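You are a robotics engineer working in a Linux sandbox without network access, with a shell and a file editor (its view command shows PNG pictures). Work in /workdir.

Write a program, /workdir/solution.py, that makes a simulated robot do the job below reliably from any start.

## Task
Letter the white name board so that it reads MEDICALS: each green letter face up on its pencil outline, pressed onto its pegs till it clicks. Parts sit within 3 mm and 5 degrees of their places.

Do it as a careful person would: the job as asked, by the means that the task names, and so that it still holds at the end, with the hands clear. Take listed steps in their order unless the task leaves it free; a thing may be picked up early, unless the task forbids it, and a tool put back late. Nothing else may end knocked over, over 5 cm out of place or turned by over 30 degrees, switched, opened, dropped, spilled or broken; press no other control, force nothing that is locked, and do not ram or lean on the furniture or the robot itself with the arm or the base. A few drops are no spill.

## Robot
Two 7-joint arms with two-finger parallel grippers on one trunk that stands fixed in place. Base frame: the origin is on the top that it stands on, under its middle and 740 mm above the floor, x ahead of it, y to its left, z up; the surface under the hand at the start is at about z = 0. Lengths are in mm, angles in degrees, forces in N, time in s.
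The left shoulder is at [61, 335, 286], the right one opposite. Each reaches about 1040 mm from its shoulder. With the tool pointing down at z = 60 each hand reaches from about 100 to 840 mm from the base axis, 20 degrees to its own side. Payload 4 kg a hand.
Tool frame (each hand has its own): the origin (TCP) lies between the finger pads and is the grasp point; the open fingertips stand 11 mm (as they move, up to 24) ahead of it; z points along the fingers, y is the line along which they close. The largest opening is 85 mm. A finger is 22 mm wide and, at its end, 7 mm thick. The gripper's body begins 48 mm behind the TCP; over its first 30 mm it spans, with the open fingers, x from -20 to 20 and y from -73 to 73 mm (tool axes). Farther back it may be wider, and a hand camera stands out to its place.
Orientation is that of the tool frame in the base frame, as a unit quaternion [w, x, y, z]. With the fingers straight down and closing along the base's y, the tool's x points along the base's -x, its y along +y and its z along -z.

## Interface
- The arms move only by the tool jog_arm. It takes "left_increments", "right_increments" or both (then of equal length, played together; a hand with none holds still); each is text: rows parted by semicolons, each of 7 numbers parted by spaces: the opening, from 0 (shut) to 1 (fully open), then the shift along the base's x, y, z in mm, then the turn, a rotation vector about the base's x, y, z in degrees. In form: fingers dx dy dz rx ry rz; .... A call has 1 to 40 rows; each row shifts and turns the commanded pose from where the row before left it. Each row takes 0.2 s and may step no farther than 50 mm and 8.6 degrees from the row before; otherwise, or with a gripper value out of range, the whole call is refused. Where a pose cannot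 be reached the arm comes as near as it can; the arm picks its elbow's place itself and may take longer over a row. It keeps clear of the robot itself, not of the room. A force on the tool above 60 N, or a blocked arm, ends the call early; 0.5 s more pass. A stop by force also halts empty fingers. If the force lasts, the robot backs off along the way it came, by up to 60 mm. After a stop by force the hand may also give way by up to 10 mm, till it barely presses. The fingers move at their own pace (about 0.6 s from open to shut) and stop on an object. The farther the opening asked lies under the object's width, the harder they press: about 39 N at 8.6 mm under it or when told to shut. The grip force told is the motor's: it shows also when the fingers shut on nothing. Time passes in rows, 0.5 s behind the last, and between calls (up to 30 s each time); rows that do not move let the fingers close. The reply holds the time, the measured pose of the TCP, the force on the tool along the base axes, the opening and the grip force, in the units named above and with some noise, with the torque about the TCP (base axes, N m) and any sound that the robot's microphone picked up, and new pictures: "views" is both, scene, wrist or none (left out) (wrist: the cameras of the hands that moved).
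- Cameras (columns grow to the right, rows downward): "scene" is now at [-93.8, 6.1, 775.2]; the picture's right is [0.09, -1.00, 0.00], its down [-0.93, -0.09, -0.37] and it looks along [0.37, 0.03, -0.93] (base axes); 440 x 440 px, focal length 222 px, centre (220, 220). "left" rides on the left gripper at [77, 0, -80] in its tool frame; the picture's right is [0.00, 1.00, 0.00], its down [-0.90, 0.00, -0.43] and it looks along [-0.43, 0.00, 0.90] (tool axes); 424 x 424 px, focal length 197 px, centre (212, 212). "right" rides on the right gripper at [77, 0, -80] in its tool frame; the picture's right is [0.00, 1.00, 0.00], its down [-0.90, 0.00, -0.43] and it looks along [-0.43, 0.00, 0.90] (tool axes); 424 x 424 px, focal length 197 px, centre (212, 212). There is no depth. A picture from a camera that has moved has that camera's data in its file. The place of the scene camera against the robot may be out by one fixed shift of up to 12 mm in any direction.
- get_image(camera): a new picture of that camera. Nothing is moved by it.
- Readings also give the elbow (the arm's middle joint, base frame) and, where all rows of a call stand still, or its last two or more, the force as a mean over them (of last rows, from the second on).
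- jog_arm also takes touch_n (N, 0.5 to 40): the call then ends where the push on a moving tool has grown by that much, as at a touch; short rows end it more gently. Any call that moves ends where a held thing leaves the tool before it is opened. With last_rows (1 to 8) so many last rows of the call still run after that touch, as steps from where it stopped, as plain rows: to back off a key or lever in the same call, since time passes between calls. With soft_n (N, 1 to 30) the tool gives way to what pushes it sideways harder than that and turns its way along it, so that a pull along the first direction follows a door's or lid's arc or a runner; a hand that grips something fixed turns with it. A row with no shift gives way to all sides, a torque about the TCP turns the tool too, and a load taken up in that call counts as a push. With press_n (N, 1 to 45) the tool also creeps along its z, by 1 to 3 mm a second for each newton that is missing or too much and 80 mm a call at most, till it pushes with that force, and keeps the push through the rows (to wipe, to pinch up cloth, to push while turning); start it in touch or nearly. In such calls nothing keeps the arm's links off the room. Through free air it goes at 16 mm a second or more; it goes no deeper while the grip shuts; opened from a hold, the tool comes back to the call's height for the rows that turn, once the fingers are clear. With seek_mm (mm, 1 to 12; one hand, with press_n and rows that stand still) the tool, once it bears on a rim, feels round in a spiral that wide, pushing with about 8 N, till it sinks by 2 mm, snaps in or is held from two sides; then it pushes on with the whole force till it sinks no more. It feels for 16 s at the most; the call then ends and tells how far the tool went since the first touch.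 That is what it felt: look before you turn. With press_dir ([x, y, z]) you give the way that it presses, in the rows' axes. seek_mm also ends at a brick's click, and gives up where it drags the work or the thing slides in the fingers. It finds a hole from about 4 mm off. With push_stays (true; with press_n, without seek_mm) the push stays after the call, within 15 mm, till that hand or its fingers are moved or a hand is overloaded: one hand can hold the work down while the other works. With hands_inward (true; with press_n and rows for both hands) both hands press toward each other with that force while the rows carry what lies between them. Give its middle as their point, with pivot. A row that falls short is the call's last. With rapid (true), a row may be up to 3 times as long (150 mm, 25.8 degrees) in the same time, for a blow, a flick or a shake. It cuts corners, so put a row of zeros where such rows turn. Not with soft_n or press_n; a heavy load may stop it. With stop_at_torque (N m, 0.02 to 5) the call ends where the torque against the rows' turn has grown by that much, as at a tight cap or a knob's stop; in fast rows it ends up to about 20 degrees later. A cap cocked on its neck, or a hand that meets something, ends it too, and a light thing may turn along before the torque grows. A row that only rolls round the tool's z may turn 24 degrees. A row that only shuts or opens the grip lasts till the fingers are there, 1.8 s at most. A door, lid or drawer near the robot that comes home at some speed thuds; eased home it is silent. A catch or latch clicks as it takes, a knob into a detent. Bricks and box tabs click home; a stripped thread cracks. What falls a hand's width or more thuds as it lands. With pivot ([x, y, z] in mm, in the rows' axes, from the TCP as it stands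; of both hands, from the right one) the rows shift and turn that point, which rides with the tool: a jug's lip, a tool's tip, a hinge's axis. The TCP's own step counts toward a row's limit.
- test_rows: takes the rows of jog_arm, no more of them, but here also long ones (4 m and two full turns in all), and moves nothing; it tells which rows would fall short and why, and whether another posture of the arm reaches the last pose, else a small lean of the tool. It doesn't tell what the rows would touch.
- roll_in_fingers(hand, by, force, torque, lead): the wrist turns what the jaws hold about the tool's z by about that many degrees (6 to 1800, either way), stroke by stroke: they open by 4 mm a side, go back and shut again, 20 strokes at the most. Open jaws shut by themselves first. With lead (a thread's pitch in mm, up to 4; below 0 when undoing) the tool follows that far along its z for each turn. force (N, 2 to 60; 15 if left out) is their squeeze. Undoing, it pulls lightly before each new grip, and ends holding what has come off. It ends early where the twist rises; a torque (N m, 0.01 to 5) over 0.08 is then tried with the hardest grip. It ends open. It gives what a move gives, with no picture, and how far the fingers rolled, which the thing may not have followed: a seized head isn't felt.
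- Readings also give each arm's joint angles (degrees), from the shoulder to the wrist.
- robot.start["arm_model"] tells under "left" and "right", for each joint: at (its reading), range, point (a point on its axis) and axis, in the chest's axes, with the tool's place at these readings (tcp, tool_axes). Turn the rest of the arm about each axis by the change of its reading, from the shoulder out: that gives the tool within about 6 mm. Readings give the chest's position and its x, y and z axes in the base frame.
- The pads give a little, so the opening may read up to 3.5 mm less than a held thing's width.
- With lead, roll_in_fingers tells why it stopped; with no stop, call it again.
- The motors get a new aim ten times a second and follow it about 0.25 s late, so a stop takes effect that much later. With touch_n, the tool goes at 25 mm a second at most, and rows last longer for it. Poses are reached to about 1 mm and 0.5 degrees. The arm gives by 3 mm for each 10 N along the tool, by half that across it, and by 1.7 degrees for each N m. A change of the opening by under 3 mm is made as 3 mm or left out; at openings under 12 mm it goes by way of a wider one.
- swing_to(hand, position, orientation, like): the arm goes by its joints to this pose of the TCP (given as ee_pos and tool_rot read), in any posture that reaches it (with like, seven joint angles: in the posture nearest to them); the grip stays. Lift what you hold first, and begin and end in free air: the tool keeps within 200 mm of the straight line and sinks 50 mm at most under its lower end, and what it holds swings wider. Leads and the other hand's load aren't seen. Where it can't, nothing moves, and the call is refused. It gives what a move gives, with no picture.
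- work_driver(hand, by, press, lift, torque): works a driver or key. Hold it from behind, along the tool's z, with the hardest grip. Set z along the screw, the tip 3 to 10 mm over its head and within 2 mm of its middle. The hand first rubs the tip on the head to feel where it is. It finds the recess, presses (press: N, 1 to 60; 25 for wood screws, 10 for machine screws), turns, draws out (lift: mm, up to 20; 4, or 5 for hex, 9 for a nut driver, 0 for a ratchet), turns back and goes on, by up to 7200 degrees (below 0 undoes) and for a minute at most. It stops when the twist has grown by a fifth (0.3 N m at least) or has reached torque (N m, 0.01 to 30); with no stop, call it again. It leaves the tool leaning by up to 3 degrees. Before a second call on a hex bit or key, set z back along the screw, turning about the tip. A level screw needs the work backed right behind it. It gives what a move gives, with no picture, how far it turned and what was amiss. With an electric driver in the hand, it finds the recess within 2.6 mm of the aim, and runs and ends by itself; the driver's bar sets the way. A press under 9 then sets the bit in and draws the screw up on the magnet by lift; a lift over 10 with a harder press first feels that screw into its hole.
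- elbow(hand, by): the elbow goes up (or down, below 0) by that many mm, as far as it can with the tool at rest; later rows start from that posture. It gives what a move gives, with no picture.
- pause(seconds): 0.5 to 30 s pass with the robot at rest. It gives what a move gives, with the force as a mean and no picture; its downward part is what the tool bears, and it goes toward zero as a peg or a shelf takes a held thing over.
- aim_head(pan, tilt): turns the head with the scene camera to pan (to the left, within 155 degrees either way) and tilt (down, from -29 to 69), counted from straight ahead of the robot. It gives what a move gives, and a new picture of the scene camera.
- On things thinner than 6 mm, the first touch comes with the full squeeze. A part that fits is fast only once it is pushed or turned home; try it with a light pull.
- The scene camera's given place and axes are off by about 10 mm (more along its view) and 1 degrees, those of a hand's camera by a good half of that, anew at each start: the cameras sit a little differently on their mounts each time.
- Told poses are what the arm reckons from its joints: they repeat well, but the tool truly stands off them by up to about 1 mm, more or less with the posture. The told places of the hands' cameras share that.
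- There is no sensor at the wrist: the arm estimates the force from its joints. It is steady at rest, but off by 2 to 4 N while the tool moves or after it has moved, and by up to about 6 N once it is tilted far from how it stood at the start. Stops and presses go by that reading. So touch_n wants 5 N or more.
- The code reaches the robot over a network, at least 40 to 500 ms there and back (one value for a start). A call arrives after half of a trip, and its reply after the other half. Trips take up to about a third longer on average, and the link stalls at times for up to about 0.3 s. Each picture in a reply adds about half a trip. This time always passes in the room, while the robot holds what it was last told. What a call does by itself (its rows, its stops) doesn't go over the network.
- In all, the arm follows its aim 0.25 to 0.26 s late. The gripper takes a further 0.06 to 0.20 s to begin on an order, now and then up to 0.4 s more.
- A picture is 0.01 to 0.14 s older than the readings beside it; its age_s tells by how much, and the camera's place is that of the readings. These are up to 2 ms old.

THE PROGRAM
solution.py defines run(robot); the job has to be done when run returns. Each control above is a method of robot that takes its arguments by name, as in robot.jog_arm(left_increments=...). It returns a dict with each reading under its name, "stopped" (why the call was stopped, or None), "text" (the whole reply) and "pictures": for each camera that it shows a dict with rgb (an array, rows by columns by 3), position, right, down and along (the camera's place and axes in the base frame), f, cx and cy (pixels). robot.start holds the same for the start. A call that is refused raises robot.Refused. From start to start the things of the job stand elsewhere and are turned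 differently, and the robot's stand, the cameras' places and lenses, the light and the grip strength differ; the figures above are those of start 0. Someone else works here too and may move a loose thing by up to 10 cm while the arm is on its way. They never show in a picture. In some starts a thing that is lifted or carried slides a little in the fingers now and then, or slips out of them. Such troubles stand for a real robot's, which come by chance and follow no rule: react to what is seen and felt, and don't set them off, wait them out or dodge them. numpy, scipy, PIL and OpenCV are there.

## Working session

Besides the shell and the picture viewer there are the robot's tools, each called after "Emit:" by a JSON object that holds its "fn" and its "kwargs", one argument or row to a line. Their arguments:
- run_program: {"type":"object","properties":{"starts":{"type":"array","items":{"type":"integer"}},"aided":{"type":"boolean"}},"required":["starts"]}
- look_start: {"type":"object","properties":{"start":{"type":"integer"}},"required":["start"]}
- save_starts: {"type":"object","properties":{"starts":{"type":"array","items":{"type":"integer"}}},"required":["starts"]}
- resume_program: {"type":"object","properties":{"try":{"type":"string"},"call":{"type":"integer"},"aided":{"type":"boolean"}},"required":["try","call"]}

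Start 0 reads:
t: 0.0
left_ee_pos: [535.7, 90.8, 303.2]
left_tool_rot: [0.0, 0.0, 1.0, 0.0]
left_contact_force: [0.0, 0.0, 0.0]
left_moment: [0.0, 0.0, 0.0]
left_grip_width: 85.2
left_finger_force: 0.1
left_joint angles: [10.6, 34.9, -31.9, 63.5, 17.6, 86.0, 141.1]
left_elbow: [295.1, 293.0, 633.0]
right_ee_pos: [442.4, -315.8, 251.7]
right_tool_rot: [0.0, 0.0, 1.0, 0.0]
right_contact_force: [0.0, 0.0, 0.0]
right_moment: [0.0, 0.0, 0.0]
right_grip_width: 85.2
right_finger_force: 0.0
right_joint angles: [-49.0, 44.0, -91.0, 100.2, 44.4, 83.3, 131.1]
right_elbow: [240.2, -554.8, 593.0]
chest position: [-0.1, -0.1, 285.8]
chest axes: [[1.0, 0.0004, 0.0], [-0.0004, 1.0, 0.0], [0.0, 0.0, 1.0]]
head pan, tilt: [5.3, 68.3]
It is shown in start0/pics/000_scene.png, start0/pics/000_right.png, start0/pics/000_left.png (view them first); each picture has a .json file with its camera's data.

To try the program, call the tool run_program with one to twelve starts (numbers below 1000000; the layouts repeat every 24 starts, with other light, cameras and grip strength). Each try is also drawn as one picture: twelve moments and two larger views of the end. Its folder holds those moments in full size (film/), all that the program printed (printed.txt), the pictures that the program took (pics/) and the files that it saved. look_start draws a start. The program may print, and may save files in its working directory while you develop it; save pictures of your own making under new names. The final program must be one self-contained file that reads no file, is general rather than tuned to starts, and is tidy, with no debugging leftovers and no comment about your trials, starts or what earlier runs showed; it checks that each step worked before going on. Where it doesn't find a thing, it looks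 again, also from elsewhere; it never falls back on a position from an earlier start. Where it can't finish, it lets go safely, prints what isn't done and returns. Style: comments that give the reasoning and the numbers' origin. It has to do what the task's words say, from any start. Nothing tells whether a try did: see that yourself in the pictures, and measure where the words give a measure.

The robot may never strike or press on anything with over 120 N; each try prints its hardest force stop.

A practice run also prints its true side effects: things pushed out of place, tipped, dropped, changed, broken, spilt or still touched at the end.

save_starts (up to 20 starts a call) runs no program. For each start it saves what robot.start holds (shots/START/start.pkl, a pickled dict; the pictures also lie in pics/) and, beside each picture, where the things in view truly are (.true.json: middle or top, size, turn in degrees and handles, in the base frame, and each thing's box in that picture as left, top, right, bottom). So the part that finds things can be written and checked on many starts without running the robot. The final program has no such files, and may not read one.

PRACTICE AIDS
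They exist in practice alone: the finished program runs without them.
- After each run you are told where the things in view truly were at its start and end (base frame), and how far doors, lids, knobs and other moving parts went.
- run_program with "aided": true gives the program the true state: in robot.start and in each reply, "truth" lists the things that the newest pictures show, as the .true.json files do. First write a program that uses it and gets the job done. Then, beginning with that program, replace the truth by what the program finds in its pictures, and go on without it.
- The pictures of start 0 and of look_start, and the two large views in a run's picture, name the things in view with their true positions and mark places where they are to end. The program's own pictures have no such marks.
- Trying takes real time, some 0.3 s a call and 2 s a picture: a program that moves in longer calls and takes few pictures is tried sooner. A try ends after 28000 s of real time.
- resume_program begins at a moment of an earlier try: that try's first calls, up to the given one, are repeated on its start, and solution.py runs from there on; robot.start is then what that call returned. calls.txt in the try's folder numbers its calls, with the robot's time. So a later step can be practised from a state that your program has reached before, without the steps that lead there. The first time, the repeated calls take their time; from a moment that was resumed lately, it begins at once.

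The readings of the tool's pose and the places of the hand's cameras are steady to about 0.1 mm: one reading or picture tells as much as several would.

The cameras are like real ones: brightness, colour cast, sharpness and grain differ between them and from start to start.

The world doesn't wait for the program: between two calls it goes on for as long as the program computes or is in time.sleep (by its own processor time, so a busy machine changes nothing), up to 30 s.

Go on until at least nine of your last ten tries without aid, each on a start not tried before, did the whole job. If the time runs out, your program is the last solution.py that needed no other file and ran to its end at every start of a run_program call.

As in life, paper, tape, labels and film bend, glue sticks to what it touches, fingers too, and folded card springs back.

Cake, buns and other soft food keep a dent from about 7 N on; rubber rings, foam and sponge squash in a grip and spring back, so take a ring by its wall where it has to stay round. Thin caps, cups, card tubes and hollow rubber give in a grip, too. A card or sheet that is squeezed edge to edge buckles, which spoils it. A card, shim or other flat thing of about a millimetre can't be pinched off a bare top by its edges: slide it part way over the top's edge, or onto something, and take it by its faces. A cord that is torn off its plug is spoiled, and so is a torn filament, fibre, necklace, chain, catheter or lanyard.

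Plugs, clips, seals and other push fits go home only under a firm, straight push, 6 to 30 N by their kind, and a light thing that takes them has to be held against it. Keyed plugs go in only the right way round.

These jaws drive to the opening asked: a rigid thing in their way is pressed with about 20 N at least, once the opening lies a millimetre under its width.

```bash
cd /workdir; ls -laR . | head -50; cat start0/pics/*.json; nproc; python3 -V
```

```text
.:
total 16
drwxr-xr-x  4 agent agent 4096 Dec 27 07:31 .
drwxr-xr-x 22 root  root  4096 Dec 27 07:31 ..
drwxr-xr-x  2 agent agent 4096 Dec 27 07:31 pics
drwxr-xr-x  3 agent agent 4096 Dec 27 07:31 start0

./pics:
total 8
drwxr-xr-x 2 agent agent 4096 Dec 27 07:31 .
drwxr-xr-x 4 agent agent 4096 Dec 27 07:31 ..

./start0:
total 12
drwxr-xr-x 3 agent agent 4096 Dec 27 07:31 .
drwxr-xr-x 4 agent agent 4096 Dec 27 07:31 ..
drwxr-xr-x 2 agent agent 4096 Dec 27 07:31 pics

./start0/pics:
total 792
drwxr-xr-x 2 agent agent   4096 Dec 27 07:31 .
drwxr-xr-x 3 agent agent   4096 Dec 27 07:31 ..
-rw-r--r-- 1 agent agent    193 Jan  1  1970 000_left.json
-rw-r--r-- 1 agent agent 223355 Jan  1  1970 000_left.png
-rw-r--r-- 1 agent agent    194 Jan  1  1970 000_right.json
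-rw-r--r-- 1 agent agent 247478 Jan  1  1970 000_right.png
-rw-r--r-- 1 agent agent    192 Jan  1  1970 000_scene.json
-rw-r--r-- 1 agent agent 314060 Jan  1  1970 000_scene.png
{"position": [458.7, 91.3, 383.3], "right": [0.0005, 1.0, -0.0006], "down": [0.9029, -0.0002, 0.4299], "along": [0.4299, -0.0007, -0.9029], "f": 196.7, "cx": 212.0, "cy": 212.0, "age_s": 0.111}{"position": [365.2, -316.1, 332.2], "right": [0.0015, 1.0, 0.0006], "down": [0.9026, -0.0017, 0.4303], "along": [0.4303, -0.0001, -0.9026], "f": 196.7, "cx": 212.0, "cy": 212.0, "age_s": 0.112}{"position": [-93.8, 6.1, 775.2], "right": [0.0925, -0.9957, 0.0], "down": [-0.9255, -0.086, -0.3689], "along": [0.3674, 0.0341, -0.9295], "f": 222.5, "cx": 220.0, "cy": 220.0, "age_s": 0.115}2
Python 3.13.15
```

View /workdir/start0/pics/000_scene.png

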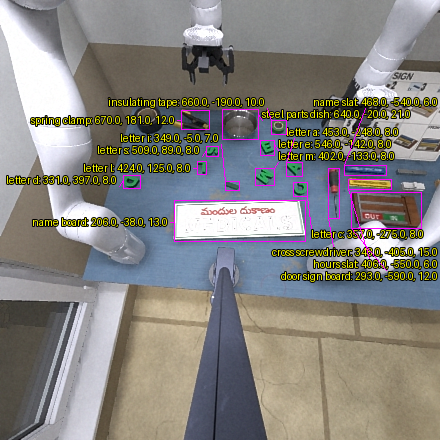

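View /workdir/start0/pics/000_right.png

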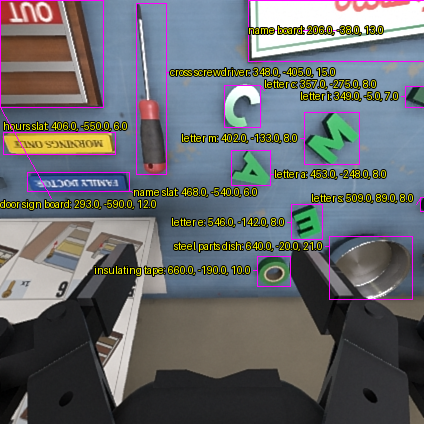

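View /workdir/start0/pics/000_left.png

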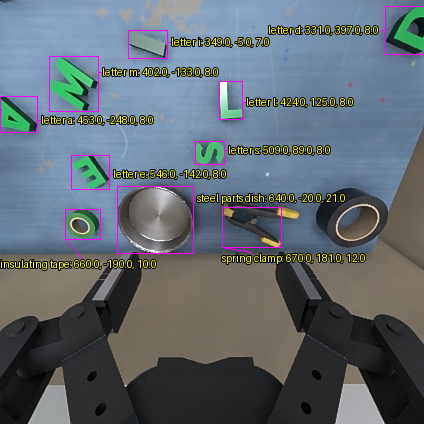

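Emit:
{"fn": "save_starts", "kwargs": {
  "starts": [0,1,2,3,4,5,6,7,8,9,10,11,12,13,14,15,16,17,18,19]
}}

```text
shots/0: start.pkl, pics/000_scene.true.json, pics/000_right.true.json, pics/000_left.true.json
shots/1: start.pkl, pics/000_scene.true.json, pics/000_right.true.json, pics/000_left.true.json
shots/2: start.pkl, pics/000_scene.true.json, pics/000_right.true.json, pics/000_left.true.json
shots/3: start.pkl, pics/000_scene.true.json, pics/000_right.true.json, pics/000_left.true.json
shots/4: start.pkl, pics/000_scene.true.json, pics/000_right.true.json, pics/000_left.true.json
shots/5: start.pkl, pics/000_scene.true.json, pics/000_right.true.json, pics/000_left.true.json
shots/6: start.pkl, pics/000_scene.true.json, pics/000_right.true.json, pics/000_left.true.json
shots/7: start.pkl, pics/000_scene.true.json, pics/000_right.true.json, pics/000_left.true.json
shots/8: start.pkl, pics/000_scene.true.json, pics/000_right.true.json, pics/000_left.true.json
shots/9: start.pkl, pics/000_scene.true.json, pics/000_right.true.json, pics/000_left.true.json
shots/10: start.pkl, pics/000_scene.true.json, pics/000_right.true.json, pics/000_left.true.json
shots/11: start.pkl, pics/000_scene.true.json, pics/000_right.true.json, pics/000_left.true.json
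shots/12: start.pkl, pics/000_scene.true.json, pics/000_right.true.json, pics/000_left.true.json
shots/13: start.pkl, pics/000_scene.true.json, pics/000_right.true.json, pics/000_left.true.json
shots/14: start.pkl, pics/000_scene.true.json, pics/000_right.true.json, pics/000_left.true.json
shots/15: start.pkl, pics/000_scene.true.json, pics/000_right.true.json, pics/000_left.true.json
shots/16: start.pkl, pics/000_scene.true.json, pics/000_right.true.json, pics/000_left.true.json
shots/17: start.pkl, pics/000_scene.true.json, pics/000_right.true.json, pics/000_left.true.json
shots/18: start.pkl, pics/000_scene.true.json, pics/000_right.true.json, pics/000_left.true.json
shots/19: start.pkl, pics/000_scene.true.json, pics/000_right.true.json, pics/000_left.true.json
```

Emit:
{"fn": "look_start", "kwargs": {
  "start": 1
}}

```text
t: 0.0
left_ee_pos: [478.6, 342.3, 256.7]
left_tool_rot: [0.0, 0.0, 1.0, 0.0]
left_contact_force: [0.0, 0.0, 0.0]
left_moment: [0.0, 0.0, 0.0]
left_grip_width: 85.3
left_finger_force: 0.0
left_joint angles: [43.6, 28.2, 68.5, 96.3, -27.2, 74.4, -149.8]
left_elbow: [213.9, 196.1, 654.0]
right_ee_pos: [439.0, -137.2, 261.6]
right_tool_rot: [0.0, 0.0, 1.0, 0.0]
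right_contact_force: [0.0, 0.0, 0.0]
right_moment: [0.0, 0.0, 0.0]
right_grip_width: 85.3
right_finger_force: 0.1
right_joint angles: [0.3, 22.7, -37.8, 92.0, 14.6, 70.3, 139.1]
right_elbow: [218.8, -335.9, 675.1]
chest position: [-0.0, -0.1, 285.8]
chest axes: [[1.0, 0.0, 0.0], [0.0, 1.0, 0.0], [0.0, 0.0, 1.0]]
head pan, tilt: [2.3, 62.6]
pictures: runs/002_start1/pics/000_scene.png, runs/002_start1/pics/000_right.png, runs/002_start1/pics/000_left.png
```

```bash
cd /workdir; ls -R shots/0 runs; for f in shots/0/pics/*.true.json; do echo $f; cat $f; echo; done; python3 -c "
import pickle
d=pickle.load(open('shots/0/start.pkl','rb'))
for k,v in d.items():
    if k!='pictures': print(k,':',v)
for k,v in d['pictures'].items(): print(k,{a:(b if a!='rgb' else b.shape) for a,b in v.items()})
"
```

```text
runs:
002_start1

runs/002_start1:
pics

runs/002_start1/pics:
000_left.json
000_left.png
000_right.json
000_right.png
000_scene.json
000_scene.png

shots/0:
pics
start.pkl

shots/0/pics:
000_left.json
000_left.png
000_left.true.json
000_right.json
000_right.png
000_right.true.json
000_scene.json
000_scene.png
000_scene.true.json
shots/0/pics/000_left.true.json
{"time_s": 0.0, "things": [{"name": "name board", "centre": [206.0, -38.0, 13.0], "size": [470.0, 140.0, 25.0], "yaw": -83.0, "tilt": 0, "foot_top_z": [0.0, 25.0]}, {"name": "letter m", "centre": [402.0, -133.0, 8.0], "size": [52.0, 54.0, 16.0], "yaw": 145.0, "tilt": 0, "foot_top_z": [0.0, 16.0], "box": [49, 56, 98, 111]}, {"name": "letter e", "centre": [546.0, -142.0, 8.0], "size": [38.0, 54.0, 16.0], "yaw": -65.0, "tilt": 0, "foot_top_z": [0.0, 16.0], "box": [71, 155, 109, 189]}, {"name": "letter d", "centre": [331.0, 397.0, 8.0], "size": [44.0, 54.0, 16.0], "yaw": 163.0, "tilt": 0, "foot_top_z": [0.0, 16.0], "box":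 [385, 6, 424, 54]}, {"name": "letter i", "centre": [349.0, -5.0, 7.0], "size": [13.0, 54.0, 16.0], "yaw": 163.0, "tilt": 90, "foot_top_z": [0.0, 13.0], "box": [128, 30, 167, 58]}, {"name": "letter c", "centre": [357.0, -275.0, 8.0], "size": [43.0, 54.0, 16.0], "yaw": 60.0, "tilt": 0, "foot_top_z": [0.0, 16.0]}, {"name": "letter a", "centre": [453.0, -248.0, 8.0], "size": [50.0, 54.0, 16.0], "yaw": -30.0, "tilt": 0, "foot_top_z": [0.0, 16.0], "box": [0, 96, 37, 132]}, {"name": "letter l", "centre": [424.0, 125.0, 8.0], "size": [36.0, 54.0, 16.0], "yaw": 94.0, "tilt": 0, "foot_top_z": [0.0, 16.0], "box": [219, 81, 242, 119]}, {"name": "letter s", "centre": [509.0, 89.0, 8.0], "size": [40.0, 53.0, 16.0], "yaw": -1.0, "tilt": 0, "foot_top_z": [0.0, 16.0], "box": [195, 141, 224, 164]}, {"name": "cross screwdriver", "centre": [348.0, -405.0, 15.0], "size": [204.0, 34.0, 31.0], "yaw": -180.0, "tilt": 0, "foot_top_z": [0.0, 31.0], "handles": [[405.0, -405.0, 15.0]]}, {"name": "steel parts dish", "centre": [640.0, -20.0, 21.0], "size": [150.0, 146.0, 42.0], "yaw": 90.0, "tilt": 0, "foot_top_z": [0.0, 42.0], "box": [117, 186, 193, 253]}, {"name": "spring clamp", "centre": [670.0, 181.0, 12.0], "size": [152.0, 43.0, 23.0], "yaw": -110.0, "tilt": 2, "foot_top_z": [-1.0, 25.0], "handles": [[662.0, 223.0, 12.0]], "box": [222, 207, 281, 247]}, {"name": "name slat", "centre": [468.0, -540.0, 6.0], "size": [159.0, 31.0, 11.0], "yaw": -90.0, "tilt": 0, "foot_top_z": [0.0, 11.0]}, {"name": "hours slat", "centre": [406.0, -550.0, 6.0], "size": [159.0, 31.0, 11.0], "yaw": -90.0, "tilt": 0, "foot_top_z": [0.0, 11.0]}, {"name": "insulating tape", "centre": [660.0, -190.0, 10.0], "size": [62.0, 62.0, 19.0], "yaw": 90.0, "tilt": 0, "foot_top_z": [0.0, 19.0], "box": [65, 209, 100, 239]}, {"name":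 "door sign board", "centre": [293.0, -590.0, 12.0], "size": [230.0, 124.0, 24.0], "yaw": -90.0, "tilt": 0, "foot_top_z": [0.0, 24.0]}]}
shots/0/pics/000_right.true.json
{"time_s": 0.0, "things": [{"name": "name board", "centre": [206.0, -38.0, 13.0], "size": [470.0, 140.0, 25.0], "yaw": -83.0, "tilt": 0, "foot_top_z": [0.0, 25.0], "box": [248, 0, 424, 61]}, {"name": "letter m", "centre": [402.0, -133.0, 8.0], "size": [52.0, 54.0, 16.0], "yaw": 145.0, "tilt": 0, "foot_top_z": [0.0, 16.0], "box": [304, 112, 359, 164]}, {"name": "letter e", "centre": [546.0, -142.0, 8.0], "size": [38.0, 54.0, 16.0], "yaw": -65.0, "tilt": 0, "foot_top_z": [0.0, 16.0], "box": [291, 204, 322, 239]}, {"name": "letter d", "centre": [331.0, 397.0, 8.0], "size": [44.0, 54.0, 16.0], "yaw": 163.0, "tilt": 0, "foot_top_z": [0.0, 16.0]}, {"name": "letter i", "centre": [349.0, -5.0, 7.0], "size": [13.0, 54.0, 16.0], "yaw": 163.0, "tilt": 90, "foot_top_z": [0.0, 13.0], "box": [405, 86, 424, 107]}, {"name": "letter c", "centre": [357.0, -275.0, 8.0], "size": [43.0, 54.0, 16.0], "yaw": 60.0, "tilt": 0, "foot_top_z": [0.0, 16.0], "box": [224, 85, 260, 127]}, {"name": "letter a", "centre": [453.0, -248.0, 8.0], "size": [50.0, 54.0, 16.0], "yaw": -30.0, "tilt": 0, "foot_top_z": [0.0, 16.0], "box": [231, 150, 270, 185]}, {"name": "letter l", "centre": [424.0, 125.0, 8.0], "size": [36.0, 54.0, 16.0], "yaw": 94.0, "tilt": 0, "foot_top_z": [0.0, 16.0]}, {"name": "letter s", "centre": [509.0, 89.0, 8.0], "size": [40.0, 53.0, 16.0], "yaw": -1.0, "tilt": 0, "foot_top_z": [0.0, 16.0], "box": [420, 197, 424, 211]}, {"name": "cross screwdriver", "centre": [348.0, -405.0, 15.0], "size": [204.0, 34.0, 31.0], "yaw": -180.0, "tilt": 0, "foot_top_z": [0.0, 31.0], "handles": [[405.0, -405.0, 15.0]], "box": [136, 3, 166, 174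]}, {"name": "steel parts dish", "centre": [640.0, -20.0, 21.0], "size": [150.0, 146.0, 42.0], "yaw": 90.0, "tilt": 0, "foot_top_z": [0.0, 42.0], "box": [329, 236, 412, 299]}, {"name": "spring clamp", "centre": [670.0, 181.0, 12.0], "size": [152.0, 43.0, 23.0], "yaw": -110.0, "tilt": 2, "foot_top_z": [-1.0, 25.0], "handles": [[662.0, 223.0, 12.0]]}, {"name": "name slat", "centre": [468.0, -540.0, 6.0], "size": [159.0, 31.0, 11.0], "yaw": -90.0, "tilt": 0, "foot_top_z": [0.0, 11.0], "box": [27, 172, 129, 191]}, {"name": "hours slat", "centre": [406.0, -550.0, 6.0], "size": [159.0, 31.0, 11.0], "yaw": -90.0, "tilt": 0, "foot_top_z": [0.0, 11.0], "box": [3, 132, 115, 154]}, {"name": "insulating tape", "centre": [660.0, -190.0, 10.0], "size": [62.0, 62.0, 19.0], "yaw": 90.0, "tilt": 0, "foot_top_z": [0.0, 19.0], "box": [257, 256, 290, 286]}, {"name": "door sign board", "centre": [293.0, -590.0, 12.0], "size": [230.0, 124.0, 24.0], "yaw": -90.0, "tilt": 0, "foot_top_z": [0.0, 24.0], "box": [0, 0, 103, 107]}]}
shots/0/pics/000_scene.true.json
{"time_s": 0.0, "things": [{"name": "name board", "centre": [206.0, -38.0, 13.0], "size": [470.0, 140.0, 25.0], "yaw": -83.0, "tilt": 0, "foot_top_z": [0.0, 25.0], "box": [174, 200, 305, 241]}, {"name": "letter m", "centre": [402.0, -133.0, 8.0], "size": [52.0, 54.0, 16.0], "yaw": 145.0, "tilt": 0, "foot_top_z": [0.0, 16.0], "box": [255, 168, 274, 185]}, {"name": "letter e", "centre": [546.0, -142.0, 8.0], "size": [38.0, 54.0, 16.0], "yaw": -65.0, "tilt": 0, "foot_top_z": [0.0, 16.0], "box": [260, 140, 274, 155]}, {"name": "letter d", "centre": [331.0, 397.0, 8.0], "size": [44.0, 54.0, 16.0], "yaw": 163.0, "tilt": 0, "foot_top_z": [0.0, 16.0], "box": [123, 175, 140, 188]}, {"name": "letter i", "centre": [349.0, -5.0, 7.0], "size": [13.0,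 54.0, 16.0], "yaw": 163.0, "tilt": 90, "foot_top_z": [0.0, 13.0], "box": [225, 181, 239, 190]}, {"name": "letter c", "centre": [357.0, -275.0, 8.0], "size": [43.0, 54.0, 16.0], "yaw": 60.0, "tilt": 0, "foot_top_z": [0.0, 16.0], "box": [293, 182, 307, 196]}, {"name": "letter a", "centre": [453.0, -248.0, 8.0], "size": [50.0, 54.0, 16.0], "yaw": -30.0, "tilt": 0, "foot_top_z": [0.0, 16.0], "box": [286, 162, 302, 176]}, {"name": "letter l", "centre": [424.0, 125.0, 8.0], "size": [36.0, 54.0, 16.0], "yaw": 94.0, "tilt": 0, "foot_top_z": [0.0, 16.0], "box": [197, 161, 206, 174]}, {"name": "letter s", "centre": [509.0, 89.0, 8.0], "size": [40.0, 53.0, 16.0], "yaw": -1.0, "tilt": 0, "foot_top_z": [0.0, 16.0], "box": [206, 146, 218, 156]}, {"name": "cross screwdriver", "centre": [348.0, -405.0, 15.0], "size": [204.0, 34.0, 31.0], "yaw": -180.0, "tilt": 0, "foot_top_z": [0.0, 31.0], "handles": [[405.0, -405.0, 15.0]], "box": [328, 168, 339, 218]}, {"name": "steel parts dish", "centre": [640.0, -20.0, 21.0], "size": [150.0, 146.0, 42.0], "yaw": 90.0, "tilt": 0, "foot_top_z": [0.0, 42.0], "box": [222, 109, 258, 139]}, {"name": "spring clamp", "centre": [670.0, 181.0, 12.0], "size": [152.0, 43.0, 23.0], "yaw": -110.0, "tilt": 2, "foot_top_z": [-1.0, 25.0], "handles": [[662.0, 223.0, 12.0]], "box": [181, 110, 209, 129]}, {"name": "name slat", "centre": [468.0, -540.0, 6.0], "size": [159.0, 31.0, 11.0], "yaw": -90.0, "tilt": 0, "foot_top_z": [0.0, 11.0], "box": [344, 165, 386, 175]}, {"name": "hours slat", "centre": [406.0, -550.0, 6.0], "size": [159.0, 31.0, 11.0], "yaw": -90.0, "tilt": 0, "foot_top_z": [0.0, 11.0], "box": [348, 179, 391, 189]}, {"name": "insulating tape", "centre": [660.0, -190.0, 10.0], "size": [62.0, 62.0, 19.0], "yaw": 90.0, "tilt": 0, "foot_top_z": [0.0, 19.0],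 "box": [271, 120, 286, 134]}, {"name": "door sign board", "centre": [293.0, -590.0, 12.0], "size": [230.0, 124.0, 24.0], "yaw": -90.0, "tilt": 0, "foot_top_z": [0.0, 24.0], "box": [351, 192, 421, 228]}]}
stopped : None
text : t: 0.0
left_ee_pos: [535.7, 90.8, 303.2]
left_tool_rot: [0.0, 0.0, 1.0, 0.0]
left_contact_force: [0.0, 0.0, 0.0]
left_moment: [0.0, 0.0, 0.0]
left_grip_width: 85.2
left_finger_force: 0.1
left_joint angles: [10.6, 34.9, -31.9, 63.5, 17.6, 86.0, 141.1]
left_elbow: [295.1, 293.0, 633.0]
right_ee_pos: [442.4, -315.8, 251.7]
right_tool_rot: [0.0, 0.0, 1.0, 0.0]
right_contact_force: [0.0, 0.0, 0.0]
right_moment: [0.0, 0.0, 0.0]
right_grip_width: 85.2
right_finger_force: 0.0
right_joint angles: [-49.0, 44.0, -91.0, 100.2, 44.4, 83.3, 131.1]
right_elbow: [240.2, -554.8, 593.0]
chest position: [-0.1, -0.1, 285.8]
chest axes: [[1.0, 0.0004, 0.0], [-0.0004, 1.0, 0.0], [0.0, 0.0, 1.0]]
head pan, tilt: [5.3, 68.3]
t : 0.0
left_ee_pos : [535.7, 90.8, 303.2]
left_tool_rot : [0.0, 0.0, 1.0, 0.0]
left_contact_force : [0.0, 0.0, 0.0]
left_moment : [0.0, 0.0, 0.0]
left_grip_width : 85.2
left_finger_force : 0.1
left_joint angles : [10.6, 34.9, -31.9, 63.5, 17.6, 86.0, 141.1]
left_elbow : [295.1, 293.0, 633.0]
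right_ee_pos : [442.4, -315.8, 251.7]
right_tool_rot : [0.0, 0.0, 1.0, 0.0]
right_contact_force : [0.0, 0.0, 0.0]
right_moment : [0.0, 0.0, 0.0]
right_grip_width : 85.2
right_finger_force : 0.0
right_joint angles : [-49.0, 44.0, -91.0, 100.2, 44.4, 83.3, 131.1]
right_elbow : [240.2, -554.8, 593.0]
chest position : [-0.1, -0.1, 285.8]
chest axes : [[1.0, 0.0004, 0.0], [-0.0004, 1.0, 0.0], [0.0, 0.0, 1.0]]
head pan, tilt : [5.3, 68.3]
arm_model : {'left': {'at': [10.56, 34.95, -31.9, 63.48, 17.64, 85.99, 141.13], 'range': [[-175.0, 175.0], [-126.0, 126.0], [-175.0, 175.0], [2.0, 145.0], [-175.0, 175.0], [-117.0, 117.0], [-175.0, 175.0]], 'point': [[60.0, 330.0, -128.3], [61.0, 335.3, 0.0], [180.6, 319.5, 172.5], [295.4, 292.6, 346.9], [453.6, 157.3, 334.4], [535.8, 90.9, 327.0], [535.8, 90.6, 159.6]], 'axis': [[0.0, 0.0, -1.0], [0.1832, 0.9831, 0.0], [0.5631, -0.105, 0.8197], [0.5814, 0.7553, -0.3027], [0.7769, -0.6258, -0.0692], [0.6273, 0.7788, -0.0003], [0.0004, -0.0008, -1.0]], 'slides': [False, False, False, False, False, False, False], 'tcp': [535.8, 90.5, 17.5], 'tool_axes': [[-1.0, -0.0003, -0.0004], [-0.0003, 1.0, -0.0008], [0.0004, -0.0008, -1.0]]}, 'right': {'at': [-48.98, 43.97, -90.98, 100.18, 44.35, 83.33, 131.15], 'range': [[-175.0, 175.0], [-126.0, 126.0], [-175.0, 175.0], [2.0, 145.0], [-175.0, 175.0], [-117.0, 117.0], [-175.0, 175.0]], 'point': [[60.0, -330.0, -128.3], [55.9, -333.5, 0.0], [147.0, -447.9, 151.4], [239.8, -554.7, 307.3], [373.0, -395.5, 287.6], [442.1, -316.2, 275.4], [442.1, -316.1, 107.9]], 'axis': [[0.0, 0.0, 1.0], [0.7545, 0.6563, 0.0], [-0.4556, 0.5239, -0.7197], [-0.4851, 0.5317, 0.6942], [-0.654, -0.7476, 0.1156], [-0.7526, 0.6584, -0.0003], [-0.0006, -0.0002, 1.0]], 'slides': [False, False, False, False, False, False, False], 'tcp':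 [442.2, -316.0, -34.1], 'tool_axes': [[-1.0, 0.0006, -0.0006], [0.0006, 1.0, 0.0002], [0.0006, 0.0002, -1.0]]}}
scene {'position': array([-93.8,   6.1, 775.2]), 'right': array([ 0.0925, -0.9957,  0.    ]), 'down': array([-0.9255, -0.086 , -0.3689]), 'along': array([ 0.3674,  0.0341, -0.9295]), 'f': 222.5, 'cx': 220.0, 'cy': 220.0, 'age_s': 0.115, 'rgb': (440, 440, 3)}
right {'position': array([ 365.2, -316.1,  332.2]), 'right': array([1.5e-03, 1.0e+00, 6.0e-04]), 'down': array([ 0.9026, -0.0017,  0.4303]), 'along': array([ 4.303e-01, -1.000e-04, -9.026e-01]), 'f': 196.7, 'cx': 212.0, 'cy': 212.0, 'age_s': 0.112, 'rgb': (424, 424, 3)}
left {'position': array([458.7,  91.3, 383.3]), 'right': array([ 5.e-04,  1.e+00, -6.e-04]), 'down': array([ 9.029e-01, -2.000e-04,  4.299e-01]), 'along': array([ 4.299e-01, -7.000e-04, -9.029e-01]), 'f': 196.7, 'cx': 212.0, 'cy': 212.0, 'age_s': 0.111, 'rgb': (424, 424, 3)}
```

Emit:
{"fn": "save_starts", "kwargs": {
  "starts": [20,21,22,23]
}}

```text
shots/20: start.pkl, pics/000_scene.true.json, pics/000_right.true.json, pics/000_left.true.json
shots/21: start.pkl, pics/000_scene.true.json, pics/000_right.true.json, pics/000_left.true.json
shots/22: start.pkl, pics/000_scene.true.json, pics/000_right.true.json, pics/000_left.true.json
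shots/23: start.pkl, pics/000_scene.true.json, pics/000_right.true.json, pics/000_left.true.json
```

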